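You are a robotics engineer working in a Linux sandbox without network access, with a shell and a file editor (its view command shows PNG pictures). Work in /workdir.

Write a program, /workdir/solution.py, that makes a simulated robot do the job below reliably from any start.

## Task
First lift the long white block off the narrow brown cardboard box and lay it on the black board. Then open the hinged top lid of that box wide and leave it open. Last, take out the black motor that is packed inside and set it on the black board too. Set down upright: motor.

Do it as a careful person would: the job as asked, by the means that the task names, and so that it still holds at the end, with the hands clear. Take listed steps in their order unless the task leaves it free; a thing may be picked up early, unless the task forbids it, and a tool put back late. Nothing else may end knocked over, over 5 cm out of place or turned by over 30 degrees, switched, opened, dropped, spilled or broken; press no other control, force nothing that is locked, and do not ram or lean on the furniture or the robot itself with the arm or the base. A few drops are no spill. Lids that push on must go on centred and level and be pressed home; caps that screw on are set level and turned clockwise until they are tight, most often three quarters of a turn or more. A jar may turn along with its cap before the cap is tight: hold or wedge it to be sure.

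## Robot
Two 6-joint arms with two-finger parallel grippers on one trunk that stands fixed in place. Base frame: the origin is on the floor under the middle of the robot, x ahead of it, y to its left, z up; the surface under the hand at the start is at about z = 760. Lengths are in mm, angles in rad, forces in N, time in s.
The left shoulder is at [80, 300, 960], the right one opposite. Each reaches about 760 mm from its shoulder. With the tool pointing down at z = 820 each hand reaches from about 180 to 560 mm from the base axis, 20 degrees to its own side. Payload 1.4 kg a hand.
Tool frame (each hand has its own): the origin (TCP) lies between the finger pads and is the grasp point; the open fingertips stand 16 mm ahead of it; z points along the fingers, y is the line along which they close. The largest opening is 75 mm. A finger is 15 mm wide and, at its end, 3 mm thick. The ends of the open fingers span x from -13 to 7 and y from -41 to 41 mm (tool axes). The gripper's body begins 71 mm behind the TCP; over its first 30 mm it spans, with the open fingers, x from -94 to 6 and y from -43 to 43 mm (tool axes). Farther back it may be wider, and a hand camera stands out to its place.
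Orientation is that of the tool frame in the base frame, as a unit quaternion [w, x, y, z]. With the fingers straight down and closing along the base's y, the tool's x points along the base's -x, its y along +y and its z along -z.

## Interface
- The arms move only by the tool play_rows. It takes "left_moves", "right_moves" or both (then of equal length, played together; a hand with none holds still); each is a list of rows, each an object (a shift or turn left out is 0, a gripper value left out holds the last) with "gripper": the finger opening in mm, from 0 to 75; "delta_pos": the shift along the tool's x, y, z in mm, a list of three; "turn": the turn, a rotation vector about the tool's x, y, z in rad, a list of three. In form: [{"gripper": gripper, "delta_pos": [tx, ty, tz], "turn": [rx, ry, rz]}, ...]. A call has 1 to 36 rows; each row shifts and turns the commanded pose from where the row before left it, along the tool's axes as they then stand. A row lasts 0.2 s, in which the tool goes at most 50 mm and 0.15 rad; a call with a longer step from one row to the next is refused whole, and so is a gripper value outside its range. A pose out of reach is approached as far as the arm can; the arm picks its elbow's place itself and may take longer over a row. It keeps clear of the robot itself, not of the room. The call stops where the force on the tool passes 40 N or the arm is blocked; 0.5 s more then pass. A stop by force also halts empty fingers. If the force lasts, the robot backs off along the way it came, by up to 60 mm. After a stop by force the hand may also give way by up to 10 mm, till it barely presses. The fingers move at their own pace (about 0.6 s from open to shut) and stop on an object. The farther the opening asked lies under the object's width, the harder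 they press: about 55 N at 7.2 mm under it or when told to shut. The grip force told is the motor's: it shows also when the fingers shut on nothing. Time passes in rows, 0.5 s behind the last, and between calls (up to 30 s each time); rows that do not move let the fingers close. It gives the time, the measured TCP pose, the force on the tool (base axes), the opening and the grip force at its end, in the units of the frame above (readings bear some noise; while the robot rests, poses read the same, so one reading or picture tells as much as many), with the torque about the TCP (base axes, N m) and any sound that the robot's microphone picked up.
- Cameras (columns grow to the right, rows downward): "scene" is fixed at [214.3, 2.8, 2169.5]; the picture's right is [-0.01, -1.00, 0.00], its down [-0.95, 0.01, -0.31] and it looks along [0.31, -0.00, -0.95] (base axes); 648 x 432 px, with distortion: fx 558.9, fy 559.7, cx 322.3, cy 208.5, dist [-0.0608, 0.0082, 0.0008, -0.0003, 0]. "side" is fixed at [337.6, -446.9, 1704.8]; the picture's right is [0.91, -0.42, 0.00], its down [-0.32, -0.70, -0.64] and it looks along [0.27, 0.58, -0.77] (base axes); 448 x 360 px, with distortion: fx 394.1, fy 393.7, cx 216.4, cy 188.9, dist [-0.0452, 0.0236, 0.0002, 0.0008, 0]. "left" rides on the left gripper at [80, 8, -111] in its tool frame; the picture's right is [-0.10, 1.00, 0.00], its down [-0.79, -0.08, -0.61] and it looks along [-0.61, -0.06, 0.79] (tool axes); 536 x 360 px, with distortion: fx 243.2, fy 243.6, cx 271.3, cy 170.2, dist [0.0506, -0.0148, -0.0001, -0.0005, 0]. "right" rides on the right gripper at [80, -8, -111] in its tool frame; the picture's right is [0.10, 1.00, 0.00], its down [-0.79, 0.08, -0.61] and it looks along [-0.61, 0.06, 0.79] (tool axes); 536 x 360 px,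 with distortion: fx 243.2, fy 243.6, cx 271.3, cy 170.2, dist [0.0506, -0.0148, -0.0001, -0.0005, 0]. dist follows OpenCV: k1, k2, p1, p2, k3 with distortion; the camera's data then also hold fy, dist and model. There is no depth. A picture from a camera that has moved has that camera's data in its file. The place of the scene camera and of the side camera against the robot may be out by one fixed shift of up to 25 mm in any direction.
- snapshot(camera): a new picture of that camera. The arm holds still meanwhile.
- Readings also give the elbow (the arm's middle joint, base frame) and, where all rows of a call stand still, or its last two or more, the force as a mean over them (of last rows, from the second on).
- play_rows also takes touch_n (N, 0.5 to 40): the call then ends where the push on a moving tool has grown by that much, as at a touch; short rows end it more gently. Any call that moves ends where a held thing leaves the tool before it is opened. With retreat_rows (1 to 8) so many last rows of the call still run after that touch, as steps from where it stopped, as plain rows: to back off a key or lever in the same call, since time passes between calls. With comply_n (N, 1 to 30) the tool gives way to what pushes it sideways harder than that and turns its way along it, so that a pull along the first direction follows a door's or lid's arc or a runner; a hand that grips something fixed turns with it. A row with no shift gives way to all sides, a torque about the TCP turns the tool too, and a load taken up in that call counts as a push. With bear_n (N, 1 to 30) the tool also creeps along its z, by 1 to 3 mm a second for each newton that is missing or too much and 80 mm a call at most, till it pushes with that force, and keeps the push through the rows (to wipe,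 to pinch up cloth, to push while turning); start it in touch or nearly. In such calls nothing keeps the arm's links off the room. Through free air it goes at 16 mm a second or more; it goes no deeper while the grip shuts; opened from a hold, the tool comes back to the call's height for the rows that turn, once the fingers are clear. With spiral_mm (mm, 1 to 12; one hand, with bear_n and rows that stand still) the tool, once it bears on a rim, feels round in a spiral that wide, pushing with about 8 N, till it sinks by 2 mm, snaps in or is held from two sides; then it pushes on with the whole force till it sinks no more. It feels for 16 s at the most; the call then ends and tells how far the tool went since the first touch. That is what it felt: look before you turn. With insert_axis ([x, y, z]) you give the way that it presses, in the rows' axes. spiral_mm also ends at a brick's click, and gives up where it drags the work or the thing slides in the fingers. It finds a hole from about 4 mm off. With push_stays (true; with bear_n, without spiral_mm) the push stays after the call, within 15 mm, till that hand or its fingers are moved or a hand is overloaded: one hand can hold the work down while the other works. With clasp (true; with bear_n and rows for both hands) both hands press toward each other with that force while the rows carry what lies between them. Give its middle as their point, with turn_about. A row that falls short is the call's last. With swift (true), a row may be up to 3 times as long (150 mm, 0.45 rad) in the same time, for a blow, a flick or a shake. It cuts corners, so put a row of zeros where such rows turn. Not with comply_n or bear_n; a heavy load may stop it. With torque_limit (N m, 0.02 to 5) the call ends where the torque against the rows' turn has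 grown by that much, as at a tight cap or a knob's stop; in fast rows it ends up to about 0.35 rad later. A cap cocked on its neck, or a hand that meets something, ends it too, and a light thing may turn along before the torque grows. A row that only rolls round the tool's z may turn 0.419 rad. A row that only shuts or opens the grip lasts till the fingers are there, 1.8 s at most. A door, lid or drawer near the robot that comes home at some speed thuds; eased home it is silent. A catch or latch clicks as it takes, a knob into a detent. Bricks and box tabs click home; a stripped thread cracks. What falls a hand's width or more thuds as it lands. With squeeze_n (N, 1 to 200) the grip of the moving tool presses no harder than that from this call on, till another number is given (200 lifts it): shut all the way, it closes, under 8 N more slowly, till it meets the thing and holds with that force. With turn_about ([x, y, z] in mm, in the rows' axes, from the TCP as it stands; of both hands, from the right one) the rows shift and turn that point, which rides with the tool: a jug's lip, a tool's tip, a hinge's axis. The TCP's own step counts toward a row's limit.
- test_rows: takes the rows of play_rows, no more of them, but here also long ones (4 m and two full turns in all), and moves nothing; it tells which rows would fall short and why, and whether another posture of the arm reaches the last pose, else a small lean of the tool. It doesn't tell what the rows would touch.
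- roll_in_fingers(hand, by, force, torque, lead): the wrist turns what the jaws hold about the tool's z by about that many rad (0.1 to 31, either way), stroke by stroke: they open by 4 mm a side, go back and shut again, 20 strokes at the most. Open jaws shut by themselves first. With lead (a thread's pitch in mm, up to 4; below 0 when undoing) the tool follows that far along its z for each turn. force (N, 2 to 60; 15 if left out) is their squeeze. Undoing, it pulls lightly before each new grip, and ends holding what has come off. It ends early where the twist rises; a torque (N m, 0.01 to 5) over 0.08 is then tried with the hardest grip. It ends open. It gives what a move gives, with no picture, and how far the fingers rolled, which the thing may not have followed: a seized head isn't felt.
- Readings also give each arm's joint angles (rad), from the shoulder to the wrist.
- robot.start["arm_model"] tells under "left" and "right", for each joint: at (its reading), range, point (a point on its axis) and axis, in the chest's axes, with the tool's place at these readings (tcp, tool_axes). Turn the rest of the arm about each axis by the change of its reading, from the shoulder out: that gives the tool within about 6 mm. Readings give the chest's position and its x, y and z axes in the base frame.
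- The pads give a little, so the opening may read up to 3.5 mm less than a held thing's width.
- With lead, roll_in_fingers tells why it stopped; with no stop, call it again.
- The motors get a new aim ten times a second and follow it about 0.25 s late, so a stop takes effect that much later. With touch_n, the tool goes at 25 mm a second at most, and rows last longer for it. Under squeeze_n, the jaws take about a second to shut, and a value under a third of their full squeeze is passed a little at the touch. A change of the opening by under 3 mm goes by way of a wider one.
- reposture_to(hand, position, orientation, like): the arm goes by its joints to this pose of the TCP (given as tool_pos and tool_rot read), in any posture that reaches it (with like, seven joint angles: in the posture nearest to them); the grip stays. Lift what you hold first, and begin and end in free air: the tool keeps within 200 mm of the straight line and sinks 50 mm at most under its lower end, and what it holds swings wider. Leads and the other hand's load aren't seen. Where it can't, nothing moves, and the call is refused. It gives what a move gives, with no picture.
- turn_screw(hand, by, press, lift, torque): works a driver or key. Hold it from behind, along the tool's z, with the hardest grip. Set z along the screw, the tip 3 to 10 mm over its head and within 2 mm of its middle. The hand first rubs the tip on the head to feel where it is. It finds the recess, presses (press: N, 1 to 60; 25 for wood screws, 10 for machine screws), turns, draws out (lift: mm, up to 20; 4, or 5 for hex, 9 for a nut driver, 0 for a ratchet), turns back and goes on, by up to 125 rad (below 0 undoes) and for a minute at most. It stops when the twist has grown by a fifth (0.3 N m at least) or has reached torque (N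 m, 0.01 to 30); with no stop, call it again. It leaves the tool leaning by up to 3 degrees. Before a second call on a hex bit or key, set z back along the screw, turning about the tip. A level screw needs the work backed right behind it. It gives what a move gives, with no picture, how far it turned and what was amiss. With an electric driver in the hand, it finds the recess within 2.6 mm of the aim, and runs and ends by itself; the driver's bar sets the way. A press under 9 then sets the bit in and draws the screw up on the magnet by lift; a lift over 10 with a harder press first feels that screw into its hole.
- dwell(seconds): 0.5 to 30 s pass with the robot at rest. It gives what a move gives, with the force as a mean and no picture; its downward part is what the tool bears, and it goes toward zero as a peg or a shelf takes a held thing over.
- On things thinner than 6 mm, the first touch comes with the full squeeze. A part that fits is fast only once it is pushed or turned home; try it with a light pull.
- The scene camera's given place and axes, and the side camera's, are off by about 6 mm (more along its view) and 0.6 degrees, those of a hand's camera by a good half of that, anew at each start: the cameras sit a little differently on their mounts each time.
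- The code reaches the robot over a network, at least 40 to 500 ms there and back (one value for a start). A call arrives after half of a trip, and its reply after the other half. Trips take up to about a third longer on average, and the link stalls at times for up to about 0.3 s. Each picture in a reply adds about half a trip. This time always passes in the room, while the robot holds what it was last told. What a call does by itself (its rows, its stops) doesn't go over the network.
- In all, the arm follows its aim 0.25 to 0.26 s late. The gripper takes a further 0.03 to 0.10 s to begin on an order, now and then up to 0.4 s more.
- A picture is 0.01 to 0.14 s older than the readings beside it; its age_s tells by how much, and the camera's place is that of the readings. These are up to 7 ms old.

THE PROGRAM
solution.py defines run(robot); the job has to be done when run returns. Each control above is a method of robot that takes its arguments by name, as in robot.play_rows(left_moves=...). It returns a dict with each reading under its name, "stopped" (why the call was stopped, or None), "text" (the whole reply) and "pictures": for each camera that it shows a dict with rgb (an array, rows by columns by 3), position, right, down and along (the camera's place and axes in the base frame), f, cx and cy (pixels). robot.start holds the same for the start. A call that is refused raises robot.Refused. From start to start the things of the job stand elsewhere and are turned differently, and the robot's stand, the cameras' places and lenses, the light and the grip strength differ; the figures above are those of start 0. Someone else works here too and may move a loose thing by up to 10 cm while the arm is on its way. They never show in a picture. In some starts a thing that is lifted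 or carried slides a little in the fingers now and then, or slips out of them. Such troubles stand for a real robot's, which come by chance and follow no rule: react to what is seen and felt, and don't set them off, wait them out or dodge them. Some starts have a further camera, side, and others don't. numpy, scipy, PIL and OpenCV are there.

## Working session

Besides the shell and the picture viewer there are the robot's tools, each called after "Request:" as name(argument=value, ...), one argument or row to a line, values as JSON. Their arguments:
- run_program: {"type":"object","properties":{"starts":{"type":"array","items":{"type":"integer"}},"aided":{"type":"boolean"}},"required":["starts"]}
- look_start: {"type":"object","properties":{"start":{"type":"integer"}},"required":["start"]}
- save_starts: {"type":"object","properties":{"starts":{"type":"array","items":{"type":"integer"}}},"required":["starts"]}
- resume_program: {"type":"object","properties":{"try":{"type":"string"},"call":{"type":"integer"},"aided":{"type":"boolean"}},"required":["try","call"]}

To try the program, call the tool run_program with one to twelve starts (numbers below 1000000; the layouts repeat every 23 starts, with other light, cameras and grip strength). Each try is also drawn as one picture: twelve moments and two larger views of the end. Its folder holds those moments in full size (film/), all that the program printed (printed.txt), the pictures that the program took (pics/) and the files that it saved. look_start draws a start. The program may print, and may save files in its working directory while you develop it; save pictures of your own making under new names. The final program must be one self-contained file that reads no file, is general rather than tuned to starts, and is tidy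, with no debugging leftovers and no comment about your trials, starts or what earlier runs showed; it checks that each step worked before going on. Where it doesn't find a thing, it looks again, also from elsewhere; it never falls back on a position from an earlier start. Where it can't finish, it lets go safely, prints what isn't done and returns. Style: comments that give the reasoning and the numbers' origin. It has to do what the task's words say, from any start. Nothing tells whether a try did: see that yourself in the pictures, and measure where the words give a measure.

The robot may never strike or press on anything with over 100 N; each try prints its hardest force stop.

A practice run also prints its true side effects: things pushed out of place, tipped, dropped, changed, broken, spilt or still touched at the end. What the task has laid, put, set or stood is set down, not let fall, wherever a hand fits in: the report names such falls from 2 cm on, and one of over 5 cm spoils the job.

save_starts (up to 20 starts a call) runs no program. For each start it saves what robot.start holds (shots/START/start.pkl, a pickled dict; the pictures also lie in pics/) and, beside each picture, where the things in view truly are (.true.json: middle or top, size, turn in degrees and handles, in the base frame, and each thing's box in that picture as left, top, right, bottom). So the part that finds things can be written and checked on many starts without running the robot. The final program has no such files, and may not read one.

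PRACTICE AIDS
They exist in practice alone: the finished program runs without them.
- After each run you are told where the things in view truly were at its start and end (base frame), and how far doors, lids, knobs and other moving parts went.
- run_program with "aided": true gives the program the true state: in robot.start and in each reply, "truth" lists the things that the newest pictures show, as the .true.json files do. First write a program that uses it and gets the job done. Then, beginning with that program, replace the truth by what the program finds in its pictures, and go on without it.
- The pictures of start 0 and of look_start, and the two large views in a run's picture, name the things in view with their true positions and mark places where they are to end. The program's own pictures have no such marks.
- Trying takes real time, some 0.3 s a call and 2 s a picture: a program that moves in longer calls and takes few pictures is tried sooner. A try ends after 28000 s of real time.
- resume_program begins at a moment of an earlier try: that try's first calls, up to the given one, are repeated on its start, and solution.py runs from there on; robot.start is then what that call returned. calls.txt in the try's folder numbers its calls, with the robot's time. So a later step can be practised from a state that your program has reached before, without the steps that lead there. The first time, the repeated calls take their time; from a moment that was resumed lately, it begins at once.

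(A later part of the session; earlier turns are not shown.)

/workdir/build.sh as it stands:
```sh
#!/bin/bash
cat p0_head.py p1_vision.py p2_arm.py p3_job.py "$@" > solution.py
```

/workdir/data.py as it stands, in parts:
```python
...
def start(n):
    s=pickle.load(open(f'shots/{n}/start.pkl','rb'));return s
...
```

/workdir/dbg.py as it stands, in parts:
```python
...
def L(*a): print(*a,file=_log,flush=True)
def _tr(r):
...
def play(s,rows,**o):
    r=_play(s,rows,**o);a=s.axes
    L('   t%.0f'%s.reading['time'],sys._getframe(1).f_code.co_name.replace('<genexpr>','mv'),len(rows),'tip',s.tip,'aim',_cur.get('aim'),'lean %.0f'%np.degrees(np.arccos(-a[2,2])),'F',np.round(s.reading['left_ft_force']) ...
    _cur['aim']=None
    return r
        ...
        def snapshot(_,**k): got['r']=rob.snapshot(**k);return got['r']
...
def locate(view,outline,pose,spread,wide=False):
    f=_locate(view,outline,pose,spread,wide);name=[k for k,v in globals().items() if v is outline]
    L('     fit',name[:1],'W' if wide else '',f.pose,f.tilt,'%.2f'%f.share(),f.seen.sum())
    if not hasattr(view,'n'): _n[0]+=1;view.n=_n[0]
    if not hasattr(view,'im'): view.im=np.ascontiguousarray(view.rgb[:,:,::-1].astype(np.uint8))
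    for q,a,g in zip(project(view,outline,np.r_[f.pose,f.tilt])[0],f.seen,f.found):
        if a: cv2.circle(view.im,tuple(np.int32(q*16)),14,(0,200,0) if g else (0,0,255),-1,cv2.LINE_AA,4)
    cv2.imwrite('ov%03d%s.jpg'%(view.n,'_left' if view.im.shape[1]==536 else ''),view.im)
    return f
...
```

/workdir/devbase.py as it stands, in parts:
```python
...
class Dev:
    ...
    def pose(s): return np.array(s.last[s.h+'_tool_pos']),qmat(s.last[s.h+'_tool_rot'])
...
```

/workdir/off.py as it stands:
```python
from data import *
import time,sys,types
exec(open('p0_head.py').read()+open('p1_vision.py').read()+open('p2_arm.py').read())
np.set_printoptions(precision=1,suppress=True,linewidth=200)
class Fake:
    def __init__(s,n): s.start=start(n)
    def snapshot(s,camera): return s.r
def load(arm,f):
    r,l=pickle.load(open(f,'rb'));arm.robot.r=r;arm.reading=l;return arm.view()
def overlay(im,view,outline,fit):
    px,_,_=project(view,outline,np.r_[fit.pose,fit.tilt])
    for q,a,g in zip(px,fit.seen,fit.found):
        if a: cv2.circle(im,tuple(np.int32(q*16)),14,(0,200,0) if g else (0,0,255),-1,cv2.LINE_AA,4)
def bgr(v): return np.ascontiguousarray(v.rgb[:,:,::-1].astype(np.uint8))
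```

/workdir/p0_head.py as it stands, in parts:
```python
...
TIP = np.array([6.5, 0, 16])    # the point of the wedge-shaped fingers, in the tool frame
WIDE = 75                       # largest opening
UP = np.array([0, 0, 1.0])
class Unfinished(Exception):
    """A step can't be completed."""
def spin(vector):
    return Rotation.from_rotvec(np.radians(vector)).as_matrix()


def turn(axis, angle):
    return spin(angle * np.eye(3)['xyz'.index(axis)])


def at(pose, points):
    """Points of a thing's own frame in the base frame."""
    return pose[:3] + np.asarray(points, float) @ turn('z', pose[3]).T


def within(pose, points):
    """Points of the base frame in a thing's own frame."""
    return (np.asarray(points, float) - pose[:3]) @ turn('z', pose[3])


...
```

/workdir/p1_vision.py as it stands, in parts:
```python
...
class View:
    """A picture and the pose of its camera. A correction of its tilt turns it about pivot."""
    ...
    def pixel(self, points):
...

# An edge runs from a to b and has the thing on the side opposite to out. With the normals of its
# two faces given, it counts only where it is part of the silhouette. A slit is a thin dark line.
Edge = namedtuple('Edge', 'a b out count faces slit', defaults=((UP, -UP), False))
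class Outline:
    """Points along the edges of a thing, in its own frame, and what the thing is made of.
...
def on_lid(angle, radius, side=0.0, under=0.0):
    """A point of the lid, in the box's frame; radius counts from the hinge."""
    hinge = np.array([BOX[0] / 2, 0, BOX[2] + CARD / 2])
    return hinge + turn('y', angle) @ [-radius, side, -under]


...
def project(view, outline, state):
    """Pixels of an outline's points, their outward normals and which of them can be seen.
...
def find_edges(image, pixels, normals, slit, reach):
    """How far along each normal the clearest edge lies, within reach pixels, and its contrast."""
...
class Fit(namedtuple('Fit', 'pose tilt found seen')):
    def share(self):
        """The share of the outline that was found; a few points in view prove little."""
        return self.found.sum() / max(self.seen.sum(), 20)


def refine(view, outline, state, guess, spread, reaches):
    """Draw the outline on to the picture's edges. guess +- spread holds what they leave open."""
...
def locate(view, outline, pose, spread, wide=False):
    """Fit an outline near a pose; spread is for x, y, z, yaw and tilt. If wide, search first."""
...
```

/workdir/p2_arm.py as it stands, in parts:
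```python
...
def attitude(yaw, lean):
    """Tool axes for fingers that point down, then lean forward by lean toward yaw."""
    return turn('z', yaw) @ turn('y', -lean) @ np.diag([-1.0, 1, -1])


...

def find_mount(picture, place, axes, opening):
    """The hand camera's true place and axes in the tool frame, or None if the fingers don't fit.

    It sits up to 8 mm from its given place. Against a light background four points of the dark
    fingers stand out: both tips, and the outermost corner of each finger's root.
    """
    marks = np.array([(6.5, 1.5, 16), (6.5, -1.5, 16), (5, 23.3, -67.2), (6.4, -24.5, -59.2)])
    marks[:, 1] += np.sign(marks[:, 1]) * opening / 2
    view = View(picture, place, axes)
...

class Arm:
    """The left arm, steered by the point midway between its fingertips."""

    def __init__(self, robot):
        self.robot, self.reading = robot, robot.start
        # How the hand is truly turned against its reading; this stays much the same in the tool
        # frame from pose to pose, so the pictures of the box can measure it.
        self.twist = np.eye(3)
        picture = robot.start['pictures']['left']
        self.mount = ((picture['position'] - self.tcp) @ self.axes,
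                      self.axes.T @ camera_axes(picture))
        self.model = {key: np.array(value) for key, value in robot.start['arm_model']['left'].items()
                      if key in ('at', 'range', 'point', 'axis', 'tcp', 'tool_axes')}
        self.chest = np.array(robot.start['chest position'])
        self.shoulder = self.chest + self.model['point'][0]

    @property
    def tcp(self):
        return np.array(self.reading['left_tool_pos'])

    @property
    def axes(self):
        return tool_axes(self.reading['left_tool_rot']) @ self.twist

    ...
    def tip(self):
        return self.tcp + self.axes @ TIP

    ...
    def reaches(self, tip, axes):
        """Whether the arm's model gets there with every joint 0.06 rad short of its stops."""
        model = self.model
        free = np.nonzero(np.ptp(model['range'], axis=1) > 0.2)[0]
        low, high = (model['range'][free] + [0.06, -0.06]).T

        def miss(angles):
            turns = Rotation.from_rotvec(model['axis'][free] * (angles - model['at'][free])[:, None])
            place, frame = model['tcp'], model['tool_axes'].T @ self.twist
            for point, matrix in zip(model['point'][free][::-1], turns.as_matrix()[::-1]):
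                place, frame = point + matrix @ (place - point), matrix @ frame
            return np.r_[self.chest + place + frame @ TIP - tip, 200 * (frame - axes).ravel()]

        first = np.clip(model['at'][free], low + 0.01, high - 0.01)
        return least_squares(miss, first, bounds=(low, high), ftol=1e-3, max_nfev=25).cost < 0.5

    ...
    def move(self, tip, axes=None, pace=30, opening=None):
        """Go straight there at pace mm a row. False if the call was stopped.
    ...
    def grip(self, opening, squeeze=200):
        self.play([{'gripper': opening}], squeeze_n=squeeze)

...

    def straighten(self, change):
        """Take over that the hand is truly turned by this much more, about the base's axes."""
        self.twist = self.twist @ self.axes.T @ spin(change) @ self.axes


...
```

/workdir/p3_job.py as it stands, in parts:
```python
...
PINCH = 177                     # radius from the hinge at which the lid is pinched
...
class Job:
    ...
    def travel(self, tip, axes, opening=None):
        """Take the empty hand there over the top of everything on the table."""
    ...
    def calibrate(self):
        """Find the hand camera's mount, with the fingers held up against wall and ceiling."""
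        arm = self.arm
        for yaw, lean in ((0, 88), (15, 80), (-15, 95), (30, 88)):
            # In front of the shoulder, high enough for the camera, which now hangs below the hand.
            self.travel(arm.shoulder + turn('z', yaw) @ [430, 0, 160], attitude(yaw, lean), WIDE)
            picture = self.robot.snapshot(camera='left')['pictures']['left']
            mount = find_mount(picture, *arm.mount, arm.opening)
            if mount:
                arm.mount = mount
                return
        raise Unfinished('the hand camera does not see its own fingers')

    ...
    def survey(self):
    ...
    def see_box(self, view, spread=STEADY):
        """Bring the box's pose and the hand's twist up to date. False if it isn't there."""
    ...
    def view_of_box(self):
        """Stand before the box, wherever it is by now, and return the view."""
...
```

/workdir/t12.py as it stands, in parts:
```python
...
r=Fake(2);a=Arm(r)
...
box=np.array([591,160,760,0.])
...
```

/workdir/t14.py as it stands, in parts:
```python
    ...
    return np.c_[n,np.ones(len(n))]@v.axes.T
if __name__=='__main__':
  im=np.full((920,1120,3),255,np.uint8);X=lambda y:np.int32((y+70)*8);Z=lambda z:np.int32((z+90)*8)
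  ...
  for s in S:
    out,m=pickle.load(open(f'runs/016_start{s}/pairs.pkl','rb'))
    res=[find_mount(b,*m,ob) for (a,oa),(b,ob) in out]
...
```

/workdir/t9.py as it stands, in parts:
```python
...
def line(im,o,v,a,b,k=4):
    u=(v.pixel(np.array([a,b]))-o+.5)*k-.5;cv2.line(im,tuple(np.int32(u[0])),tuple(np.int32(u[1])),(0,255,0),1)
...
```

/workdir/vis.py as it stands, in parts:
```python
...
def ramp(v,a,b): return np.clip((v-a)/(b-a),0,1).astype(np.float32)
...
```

View /workdir/v/a.png

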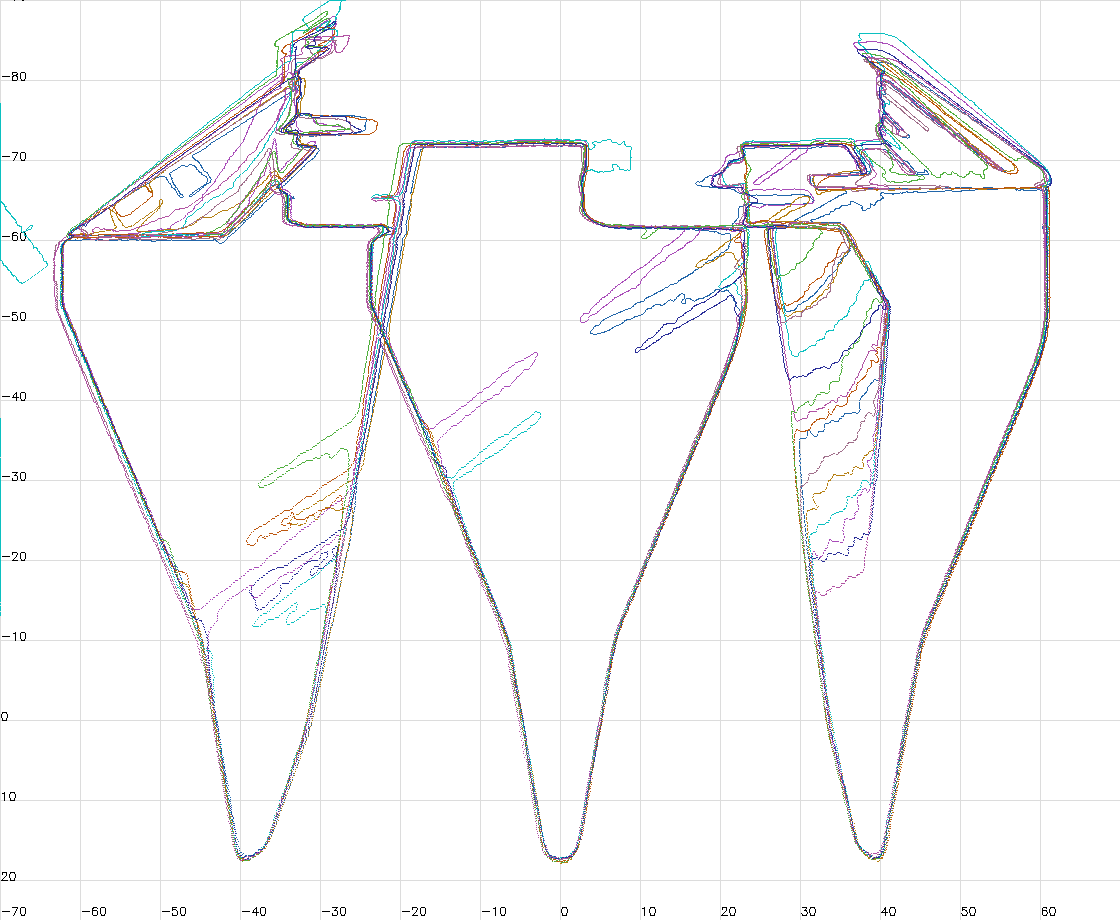

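```bash
cd /workdir && cat > t15.py <<'EOF'
from t14 import *
def changed(rgb):
    size = np.linalg.norm(rgb, axis=2)
    return ramp(size, 10, 30), size
def mk(prof,tipz):
    edges=[]
    for s in (1,-1):
        for half in (0,37.5):
            pts=[(6.5,s*(half+y),z) for y,z in prof[s]]
            for a,b,n in list(zip(pts,pts[1:],(8,8,4)))[:3 if half else 2]:
                if not half and n==8 and a[2]<0: b=tuple(np.array(a)*.25+.75*np.array(b));n=6
                edges.append(Edge(a,b,(0,s,0),n,((1,0,0),(-1,0,0))))
    for y in (-39,0,39): edges.append(Edge((6.5,y-.6,tipz),(6.5,y+.6,tipz),(0,0,1),3,((1,0,0),(-1,0,0))))
    return Outline(changed,edges,span=3)
def fitall(O,verbose=True,starts={}):
    res={};G=[]
    for s in S:
        out,m=pickle.load(open(f'runs/016_start{s}/pairs.pkl','rb'));line=[]
        for i,((a,oa),(b,ob)) in enumerate(out):
            v=View(b,*m);A=np.float32(a['rgb']);v.rgb=v.rgb-A*np.median((v.rgb+1)/(A+1))
            sp=(7,7,7,.35,.35)
            if (s,i) in starts: f=refine(v,O,starts[s,i],np.zeros(6),np.r_[sp,.35],(4,3,2,2))
            else: f=locate(v,O,np.zeros(4),(10,10,10,.5,.5),True)
            st=np.r_[f.pose,f.tilt];starts[s,i]=st
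            px,n,_=project(v,O,st);g,c=find_edges(changed(v.rgb)[1],px,n,O.slit,2);G.append(np.where(f.found,g,np.nan))
            place=within(f.pose,v.place);axes=turn('z',-f.pose[3])@spin(-np.r_[f.tilt,0])@v.axes
            v2=View(b,place,axes);old=find_mount(b,*m,ob)
            tips=np.array([(6.5,39,16),(6.5,-39,16)])
            d=None if old is None else (v2.pixel(tips)-View(b,*old).pixel(tips)).mean(0)
            res[s,i]=(place-m[0],v2.pixel(TIP),f.share(),d,st)
            line.append(f'{(place-m[0]).round(1)} {v2.pixel(TIP).round(1)} {f.share():.2f}')
        if verbose: print(s,' | '.join(line))
    return res,np.array(G)
if __name__=='__main__':
    prof={1:[(2.6,14),(7,-10),(23,-48),(23.3,-60)],-1:[(2.6,14),(6.6,-10),(24.3,-52),(24.3,-60)]}
    O=mk(prof,16.5);t=time.time();res,G=fitall(O);print(time.time()-t)
    med=np.nanmedian(G,0)
    for e in range(O.edge.max()+1): print(e,O.points[O.edge==e][[0,-1]].ravel().round(1),med[O.edge==e],np.nanstd(G,0)[O.edge==e].mean())
    print('tip px new-old',np.mean([r[3] for r in res.values() if r[3] is not None],0),'mean shift',np.mean([r[0] for r in res.values()],0),np.mean([r[4] for r in res.values()],0),np.std([r[4] for r in res.values()],0))
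EOF
python3 t15.py
```

```text
4 [-0.7  0.9  8.1] [270.3 144.6] 0.99 | [-0.7  1.1  8.2] [270.3 144.8] 0.99 | [-0.6  1.1  8.3] [270.4 144.8] 1.00 | [-0.7  1.1  8.4] [270.3 144.7] 0.99
0 [ 3.9  0.8 -2.9] [268.3 140.3] 1.00 | [ 3.6  1.  -2.4] [268.1 140.2] 0.99 | [ 3.5  1.  -2.6] [268.1 140.2] 1.00 | [ 3.6  1.  -2.3] [268.1 140.1] 1.00
9 [ 2.5 -0.1  1.4] [271.8 140.9] 0.99 | [2.4 0.  1.8] [271.7 141. ] 1.00 | [2.4 0.1 1.8] [271.7 141.1] 1.00 | [2.3 0.2 1.9] [271.7 141.1] 0.97
10 [-3.3  0.5  5.9] [269.7 136.5] 1.00 | [-3.3  0.4  5.9] [269.7 136.6] 1.00 | [-3.3  0.5  5.9] [269.6 136.7] 0.99 | [-3.3  0.7  5.8] [269.6 136.5] 0.97
11 [ 1.6 -1.9  5.7] [274.5 143. ] 1.00 | [ 1.5 -1.8  5.5] [274.5 143.1] 1.00 | [ 1.5 -1.8  5.6] [274.4 143.1] 1.00 | [ 1.5 -1.8  5.8] [274.4 143.1] 1.00
12 [ 1.7  0.4 -1.7] [269.6 139. ] 1.00 | [ 1.8  0.3 -1.8] [269.6 139.1] 1.00 | [ 1.6  0.4 -1.5] [269.6 139. ] 1.00 | [ 1.4  0.6 -1.7] [269.6 139.1] 1.00
13 [-0.8  0.5  7.6] [271.  142.1] 1.00 | [-1.   0.4  7.6] [271.1 142.3] 0.99 | [-0.9  0.4  7.6] [271.1 142.2] 1.00 | [-0.8  0.5  7.3] [271.1 142.1] 0.99
14 [4.9 0.6 5.6] [269.8 148.2] 1.00 | [5.1 0.6 5.4] [269.8 148.2] 1.00 | [5.1 0.6 5. ] [269.8 148.3] 1.00 | [4.8 0.7 5.4] [269.8 148.4] 1.00
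15 [ 5.6 -2.6  2.3] [275.2 145.6] 0.96 | [ 5.9 -2.7  1.2] [275.2 145.5] 1.00 | [ 5.7 -2.6  1.6] [275.1 145.5] 1.00 | [ 5.7 -2.6  1.9] [275.2 145.4] 1.00
16 [-2.  -1.   4.3] [272. 138.] 1.00 | [-2.2 -1.   4.5] [272.1 138. ] 1.00 | [-2.  -1.   4.4] [272. 138.] 1.00 | [-2.2 -1.   4.7] [272.  138.1] 1.00
26.664204835891724
0 [ 6.5  3.  11.7  6.5  6.6 -7.7] [-0.59 -0.62 -0.62 -0.66 -0.63 -0.66 -0.64 -0.61] 0.1456182536189047
1 [  6.5   8.4 -13.3   6.5  17.6 -35.2] [-0.56 -0.51 -0.47 -0.41 -0.38 -0.31] 0.1346412940761866
2 [ 6.5 40.5 11.7  6.5 44.1 -7.7] [0.02 0.02 0.02 0.03 0.05 0.07 0.08 0.15] 0.0685426709200553
3 [  6.5  46.1 -13.7   6.5  58.9 -44.3] [0.33 0.39 0.49 0.54 0.64 0.69 0.82 0.78] 0.11082374900436459
4 [  6.5  60.5 -49.9   6.5  60.8 -58.1] [-0.3  -0.34 -0.42 -0.53] 0.13338714665648205
5 [ 6.5 -3.  11.7  6.5 -6.2 -7.7] [-1.04 -1.05 -1.04 -1.01 -0.99 -0.96 -0.94 -0.87] 0.15117697552511553
6 [  6.5  -8.1 -13.7   6.5 -18.3 -37.8] [-0.68 -0.69 -0.72 -0.75 -0.82 -0.86] 0.1288549522448089
7 [  6.5 -40.5  11.7   6.5 -43.7  -7.7] [-0.17 -0.11 -0.08 -0.05  0.01  0.06  0.1   0.22] 0.1761334096989292
8 [  6.5 -45.8 -14.1   6.5 -60.1 -47.9] [0.42 0.43 0.48 0.51 0.55 0.58 0.63 0.67] 0.1584014644243832
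9 [  6.5 -61.8 -53.2   6.5 -61.8 -58.8] [-0.22 -0.21 -0.15 -0.36] 0.20459926304005288
10 [  6.5 -39.4  16.5   6.5 -38.6  16.5] [-0.07  0.08  0.15] 0.10141648787217088
11 [ 6.5 -0.4 16.5  6.5  0.4 16.5] [0.31 0.35 0.36] 0.13496233815322164
12 [ 6.5 38.6 16.5  6.5 39.4 16.5] [0.18 0.12 0.05] 0.10377361661928614
tip px new-old [-0.17  0.25] mean shift [ 1.29 -0.13  3.64] [-1.29  0.22 -3.64 -0.06 -0.16  0.36] [2.85 1.23 3.51 0.08 0.18 0.15]
```

```bash
cd /workdir && for s in 5 8; do echo == $s; awk '/> open_lid/{f=1} /> push_lid/{f=0} f' runs/015_start$s/log.txt | sed -e 's/block \[[^|]*| board[^|]*|//' -e 's/motor[^|]*|//' | grep -v '^[<>] gape' | cut -c1-130 | head -75 | tail -n +8; done | head -120
```

```text
== 5
  view 13  lid -0 | box [591,210,816] 90 0
     fit ['SHUT_BOX']  [595.1 210.  757.9  -0.5] [ 0.1 -0.2] 1.00 93
   t47 mv 4 tip [518.  211.5 883.8] aim [516.1 210.7 877.9] lean 23 F [ 4 -2  1] op 74.8  
  view 14  lid -0 | box [591,210,816] 90 0
     fit ['SHUT_BOX']  [595.2 209.3 758.7  -0.8] [-0.1 -0.2] 1.00 93
   t48 mv 1 tip [516.8 210.9 880.7] aim [516.2 210.4 878.7] lean 22 F [-2  0  1] op 74.8  
  view 15  lid -0 | box [591,210,816] 90 0
     fit ['SHUT_BOX']  [594.7 209.3 757.4  -0.8] [0.1 0.1] 1.00 95
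   t49 mv 1 tip [515.1 210.9 876.1] aim [515.7 210.3 877.4] lean 22 F [-2  0  0] op 74.8  
  view 16  lid -0 | box [591,210,816] 90 0
     fit ['SHUT_BOX']  [594.5 208.9 757.6  -0.8] [-0. -0.] 1.00 97
   t50 mv 2 tip [515.5 210.1 871.9] aim [515.6 210.  869.6] lean 22 F [0 0 1] op 74.8  
  view 17  lid -0 | box [591,210,816] 90 0
     fit ['SHUT_BOX']  [594.6 208.2 757.6  -0.7] [0. 0.] 0.98 95
   t51 mv 1 tip [515.4 209.4 868. ] aim [515.6 209.2 869.6] lean 22 F [0 0 1] op 74.8  
  view 18  lid -0 | box [591,210,816] 90 0
     fit ['SHUT_BOX']  [594.4 207.  757.8  -1. ] [-0. -0.] 0.98 95
   t52 mv 1 tip [515.3 209.1 868. ] aim [515.4 208.4 869.8] lean 22 F [0 1 0] op 74.8  
  view 19  lid -0 | box [591,210,816] 90 0
     fit ['SHUT_BOX']  [594.4 206.7 757.8  -1. ] [0. 0.] 0.98 95
   t54 grip 1 tip [514.8 208.9 867.6] aim None lean 22 F [-6  2  1] op 70.6  
< pinch_lid True
   t56 mv 6 tip [509.7 209.7 893.4] aim [519.2 208.1 908.6] lean 19 F [-4  2 -5] op 70.9  
  view 20  lid 0.6 | box [577,211,830] 90 8
   t58 mv 5 tip [515.7 208.9 875.4] aim [515.4 208.1 871.8] lean 21 F [-2  0 -2] op 70.8  
   t58 grip 1 tip [522.9 206.9 876.3] aim None lean 23 F [ 5 -1  0] op 74.9  
   t60 mv 4 tip [483.5 207.5 909.7] aim [477.9 207.7 906.3] lean 24 F [3 0 0] op 74.9  
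< raise_lid None
> lid_angle
   t60 mv 1 tip [478.5 208.4 928. ] aim [483.5 207.5 933. ] lean 23 F [ 0  0 -2] op 74.9  
   t62 mv 2 tip [ 479.4  207.3 1001.6] aim [479.4 208.8 992.8] lean 17 F [-11   2  -6] op 74.9  
  view 21  lid -0 | box [589,210,816] 90 0
     fit ['OPEN_BOX']  [591.1 209.9 759.2  -0.6] [-0.1 -0. ] 1.00 69
< lid_angle 0
> raise_lid 4
> pinch_lid 4
   t63 mv 5 tip [515.3 207.  901. ] aim [512.1 210.7 895.2] lean 23 F [ 5 -2  2] op 74.9  
  view 22  lid -0 | box [589,210,816] 90 0
     fit ['SHUT_BOX']  [592.7 209.9 758.4  -0.6] [ 0.2 -0. ] 1.00 89
   t65 mv 4 tip [511.1 212.6 875.5] aim [513.7 210.7 877.4] lean 22 F [ 1 -1  2] op 74.9  
  view 23  lid -0 | box [589,210,816] 90 0
     fit ['SHUT_BOX']  [592.5 210.2 757.9  -0.5] [0.  0.1] 1.00 96
   t66 mv 1 tip [511.2 212.  873.2] aim [513.5 210.9 875.5] lean 22 F [-6  2  0] op 74.9  
  view 24  lid -0 | box [589,210,816] 90 0
     fit ['SHUT_BOX']  [592.3 209.2 757.9  -0.7] [-0.   0.1] 0.98 98
   t67 mv 1 tip [512.3 211.4 872.3] aim [513.3 210.2 873.2] lean 22 F [-5  0  0] op 74.9  
  view 25  lid -0 | box [589,210,816] 90 0
     fit ['SHUT_BOX']  [592.5 208.7 757.7  -0.8] [-0.1 -0. ] 0.97 98
   t68 mv 1 tip [516.4 209.2 873.5] aim [513.5 209.8 872.3] lean 23 F [1 0 1] op 74.9  
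  view 26  lid -0 | box [589,210,816] 90 0
     fit ['SHUT_BOX']  [592.  207.4 758.   -0.9] [ 0.1 -0. ] 0.99 93
   t69 mv 1 tip [513.9 209.6 869.2] aim [513.  208.6 869. ] lean 22 F [2 0 1] op 74.9  
  view 27  lid -0 | box [589,210,816] 90 0
     fit ['SHUT_BOX']  [591.9 207.3 758.   -0.9] [-0.  -0.1] 1.00 92
   t70 mv 1 tip [513.5 209.2 868.8] aim [512.9 208.5 869. ] lean 22 F [-6  1 -1] op 74.9  
  view 28  lid -0 | box [589,210,816] 90 0
     fit ['SHUT_BOX']  [591.9 207.1 757.7  -0.9] [-0.  0.] 0.99 93
   t71 grip 1 tip [513.4 208.9 868.9] aim None lean 22 F [-3  0  0] op 70.5  
< pinch_lid True
   t72 mv 5 tip [508.6 210.1 901. ] aim [516.8 208.2 908.5] lean 20 F [-6  2 -2] op 70.3  
  view 29  lid 10.8 |  box [581,212,816] 90 0
   t75 mv 8 tip [531.4 208.3 958.6] aim [533.7 208.  954.8] lean 22 F [-6  1 -2] op 70.3  
  view 30  lid 31.4 |  box [581,211,817] 90 1
   t76 grip 1 tip [532.9 208.  959. ] aim None lean 23 F [-2  0  0] op 75.2  
   t77 mv 4 tip [498.8 208.9 985. ] aim [487.9 208.7 989. ] lean 23 F [10 -1  4] op 75.2  
< raise_lid None
> lid_angle
   t78 mv 2 tip [ 473.3  209.6 1000.3] aim [477.  208.8 992.7] lean 17 F [-2  1  0] op 75.2  
== 8
  view 18  lid -0 | box [591,160,816] 90 0
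     fit ['SHUT_BOX']  [594.3 163.  759.2   0.6] [ 0.1 -0.7] 0.97 94
   t66 mv 4 tip [516.5 162.1 881.2] aim [515.3 162.1 879.2] lean 22 F [ 9 -5  1] op 74.8  
  view 19  lid -0 | box [591,160,816] 90 0
     fit ['SHUT_BOX']  [594.  162.8 757.7   0.5] [0.  0.1] 0.99 97
   t68 mv 1 tip [513.9 163.1 877.1] aim [515.  162.  877.7] lean 22 F [ 5 -2  2] op 74.8  
  view 20  lid -0 | box [591,160,816] 90 0
     fit ['SHUT_BOX']  [593.7 162.8 757.3   0.5] [0.1 0.1] 0.98 101
   t69 mv 1 tip [513.6 162.2 876.8] aim [514.7 162.  877.1] lean 22 F [0 0 0] op 74.8  
  view 21  lid -0 | box [591,160,816] 90 0
     fit ['SHUT_BOX']  [593.4 161.7 757.    0.4] [0. 0.] 0.98 101
   t70 mv 1 tip [514.8 161.7 879.8] aim [514.4 161.1 876.8] lean 22 F [-5  1 -1] op 74.8  
  view 22  lid -0 | box [591,160,816] 90 0
     fit ['SHUT_BOX']  [593.5 161.7 757.1   0.5] [-0.1  0.1] 0.98 97
   t72 mv 2 tip [517.1 160.9 874. ] aim [514.5 161.1 869.1] lean 23 F [ 3 -1  2] op 74.8  
  view 23  lid -0 | box [591,160,816] 90 0
     fit ['SHUT_BOX']  [593.5 161.7 756.9   0.4] [-0.  -0.1] 0.98 96
   t73 mv 1 tip [513.9 161.  866.1] aim [514.5 161.1 868.9] lean 22 F [-3  2  1] op 74.8  
  view 24  lid -0 | box [591,160,816] 90 0
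     fit ['SHUT_BOX']  [592.8 160.9 757.1   0.4] [0.  0.2] 0.96 102
   t76 grip 1 tip [513.9 160.4 866.1] aim None lean 22 F [-5  1 -1] op 70.6  
< pinch_lid True
   t78 mv 6 tip [510.7 163.  895.5] aim [517.6 160.4 907.9] lean 20 F [-7  2 -4] op 70.6  
  view 25  lid 0.5 | box [577,162,832] 90 10
   t80 mv 5 tip [511.3 162.6 870.6] aim [513.8 160.4 871.1] lean 20 F [ 0  1 -2] op 70.5  
   t81 grip 1 tip [517.  160.2 871.2] aim None lean 22 F [ 6 -2 -1] op 74.8  
   t82 mv 4 tip [480.  159.3 905.8] aim [472.  159.9 901.2] lean 24 F [ 8 -3  1] op 74.8  
< raise_lid None
> lid_angle
   t83 mv 1 tip [474.2 160.2 926.9] aim [480.  159.3 933. ] lean 23 F [ 1  1 -3] op 74.8  
   t85 mv 2 tip [ 477.8  159.3 1003.9] aim [477.8 160.2 992.1] lean 17 F [-10   4  -6] op 74.8  
  view 26  lid -0 | box [587,162,816] 90 0
     fit ['OPEN_BOX']  [588.  165.1 760.6   0.7] [ 0.  -0.1] 1.00 71
< lid_angle 0
> raise_lid 4
> pinch_lid 4
   t87 mv 5 tip [509.2 161.3 898.2] aim [509.  164.1 896.6] lean 22 F [-1  0  1] op 74.8  
  view 27  lid -0 | box [587,162,816] 90 0
     fit ['SHUT_BOX']  [590.  164.8 756.8   0.7] [ 0.2 -0.1] 0.98 95
   t89 mv 4 tip [510.7 164.2 879. ] aim [511.  163.8 875.8] lean 22 F [0 0 1] op 74.8  
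  view 28  lid -0 | box [587,162,816] 90 0
     fit ['SHUT_BOX']  [589.7 164.3 757.2   0.6] [-0.  0.] 1.00 98
   t90 mv 2 tip [510.3 163.5 867.2] aim [510.7 163.4 868.2] lean 22 F [ 4 -2  2] op 74.8  
  view 29  lid -0 | box [587,162,816] 90 0
     fit ['SHUT_BOX']  [589.7 163.3 757.5   0.5] [-0.1  0.1] 0.96 103
   t92 grip 1 tip [510.2 163.5 866.7] aim None lean 22 F [ 2 -2  3] op 70.5  
< pinch_lid True
   t94 mv 6 tip [507.8 164.  893.2] aim [514.6 162.6 908.3] lean 20 F [-4  0 -3] op 70.8  
  view 30  lid 0.2 | box [576,163,831] 90 9
   t97 mv 5 tip [509.4 163.3 876.8] aim [510.7 162.5 871.5] lean 21 F [ 6 -3  1] op 70.3  
```

```bash
cd /workdir && cp -r p*_*.py v/ 2>/dev/null; python3 - <<'EOF'
s=open('p2_arm.py').read()
a=s.index('def find_mount');b=s.index('class Arm')
s=s[:a]+'''def finger_edges(opening):
    """The ends and outer edges of the fingers' flat face, as the hand camera shows them."""
    profiles = {1: ((2.6, 14), (7.0, -10), (23.4, -48), (23.1, -60)),
                -1: ((2.5, 14), (6.7, -10), (24.7, -52), (24.2, -60))}
    edges = []
    for s, profile in profiles.items():
        line = [(TIP[0], s * (opening / 2 + y), z) for y, z in profile]
        faces = (1, 0, 0), (-1, 0, 0)
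        edges += [Edge(a, b, (0, s, 0), n, faces) for a, b, n in zip(line, line[1:], (8, 8, 4))]
        ends = [(TIP[0], s * (opening / 2 + y), 16.5) for y in (0.9, 2.1)]
        edges.append(Edge(*ends, UP, 4, faces))
    return edges


'''+s[b:]
s=s.replace('''        """Whether the arm's model gets there with every joint 0.06 rad short of its stops."""
        model = self.model
        free = np.nonzero(np.ptp(model['range'], axis=1) > 0.2)[0]
        low, high = (model['range'][free] + [0.06, -0.06]).T
''','''        """Whether the arm's model gets there within the limits."""
        model = self.model
        free = np.nonzero(self.limits[:, 0] < self.limits[:, 1])[0]
        low, high = self.limits[free].T
''')
s=s.replace('''        self.shoulder = self.chest + self.model['point'][0]
''','''        self.shoulder = self.chest + self.model['point'][0]
        # Every joint keeps 0.06 rad from its stops, and the elbow stays bent by 0.5 rad: nearer to
        # straight, its friction reads as a force of tens of newtons and stops the moves.
        self.limits = self.model['range'] + [0.06, -0.06]
        upper, fore = np.diff(self.model['point'][2:5], axis=0)
        bend = np.arccos(upper @ fore / np.linalg.norm(upper) / np.linalg.norm(fore))
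        self.limits[3, 0] = self.model['at'][3] - bend + 0.5
''')
s=s.replace('''        self.twist = self.twist @ self.axes.T @ spin(change) @ self.axes
''','''        self.twist = self.twist @ spin(change @ self.axes)
''')
s=s.replace('''    def straighten(self, change):
        """Take over''','''    def find_mount(self):
        """Measure where the hand camera truly sits; its given place is out by up to 10 mm.

        The fingers may be darker or lighter than what is behind them, but they are all that
        changes between a picture with them nearly shut and one with them open.
        """
        views = []
        for opening in (8, WIDE):
            self.grip(opening)
            views.append(View(self.robot.snapshot(camera='left')['pictures']['left'], *self.mount))
        shut, view = views
        view.rgb -= shut.rgb * np.median((view.rgb + 1) / (shut.rgb + 1))    # the exposure adapts
        fingers = Outline(changed, finger_edges(8) + finger_edges(WIDE), span=3)
        fit = locate(view, fingers, np.zeros(4), (12, 12, 12, 0.5, 0.5), True)
        if fit.share() < 0.8:
            return False
        view.straighten(-np.r_[fit.tilt, 0])
        self.mount = within(fit.pose, view.place), turn('z', -fit.pose[3]) @ view.axes
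        return True

    def straighten(self, change):
        """Take over''')
open('p2_arm.py','w').write(s)
s=open('p1_vision.py').read()
s=s.replace('''# An edge runs from''','''def changed(rgb):
    """For the difference of two pictures."""
    size = np.linalg.norm(rgb, axis=2)
    return ramp(size, 10, 30), size


# An edge runs from''')
open('p1_vision.py','w').write(s)
s=open('p3_job.py').read()
a=s.index('''        arm = self.arm
        for yaw, lean in ((0, 88)''');b=s.index("        raise Unfinished('the hand camera does not see its own")
s=s[:a]+'''        arm = self.arm
        for yaw, lean in ((30, 88), (55, 85), (0, 88), (15, 100)):
            # In front of the shoulder, high enough for the camera, which now hangs below the hand.
            self.travel(arm.shoulder + turn('z', yaw) @ [430, 0, 160], attitude(yaw, lean), 8)
            if arm.find_mount():
                return
'''+s[b:]
open('p3_job.py','w').write(s)
s=open('dbg.py').read()
s=s.replace("""'lean %.0f'%np.degrees(np.arccos(-a[2,2])),""","""'lean %.0f'%np.degrees(np.arccos(-a[2,2])),'bend %.0f'%np.degrees(s.reading['left_joint angles'][3]-.244),""")
s=s.replace("im=np.ascontiguousarray(view.rgb[:,:,::-1].astype(np.uint8))","im=np.ascontiguousarray(np.abs(view.rgb[:,:,::-1]).astype(np.uint8))")
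open('dbg.py','w').write(s)
EOF
cat > x1.py <<'EOF'

def run(robot):
    job=Job(robot);_cur['job']=job;arm=job.arm;m0=arm.mount
    job.survey()
    L('MOUNT',arm.mount[0]-m0[0])
    pickle.dump((m0,arm.mount),open('mount.pkl','wb'))
    k=int(robot.start['left_tool_pos'][0]*10)
    trials=[(1,5),(2,5),(6,1.5),(4,5),(0,5),(7,2.5)]
    for i,(depth,sq) in enumerate(trials):
        job.lid=0;job.view_of_box();axes=attitude(job.box[3],22)
        arm.move(at(job.box,on_lid(0,PINCH)+20*UP),axes,20,50)
        job.see_box(arm.view())
        arm.move(at(job.box,on_lid(0,PINCH)+8*UP),axes,8)
        h=[arm.tip[2]]
        while len(h)<25:
            arm.move(arm.tip-3*UP);h.append(arm.tip[2])
            if len(h)>3 and h[-4]-h[-1]<2 and within(job.box,arm.tip)[2]<120: break
        for _ in range(2):
            v=arm.view();job.see_box(v)
        L('CONTACT',within(job.box,arm.tip)-[0,0,115],np.array(h[-6:]),arm.reading['left_ft_force'])
        arm.move(arm.tip+30*UP,pace=15);arm.grip(WIDE)
        goal=on_lid(0,PINCH)+(1-depth)*UP
        for height in (20,6):
            for _ in range(5):
                aim=goal+height*UP;aim[2]=min(aim[2],within(job.box,arm.tip)[2])
                arm.move(at(job.box,aim),axes,6);job.see_box(arm.view())
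                miss=within(job.box,arm.tip)-goal-height*UP
                if height>10 or abs(miss[0])<4 and abs(miss[1])<1 and miss[2]<3: break
        for _ in range(12):
            miss=within(job.box,arm.tip)-goal
            if miss[2]<0.5: break
            arm.move(arm.tip-np.clip(miss[2]*.7,1.2,2.5)*UP)
        job.see_box(arm.view());p=within(job.box,arm.tip)-[0,0,115]
        arm.grip(0,sq);op=arm.opening;p2=within(job.box,arm.tip)-[0,0,115]
        arm.move(at(job.box,on_lid(10,PINCH)),axes,8)
        r=robot.snapshot(camera='left')
        L('PINCH',depth,sq,p,p2,op,arm.opening,arm.reading['left_grasp_force'],_tr(r))
        arm.move(at(job.box,on_lid(1,PINCH)),axes,6)
        arm.grip(WIDE);arm.move(arm.tip+[-10,0,30],pace=15)
EOF
./build.sh dbg.py x1.py
```

```text
(no output)
```

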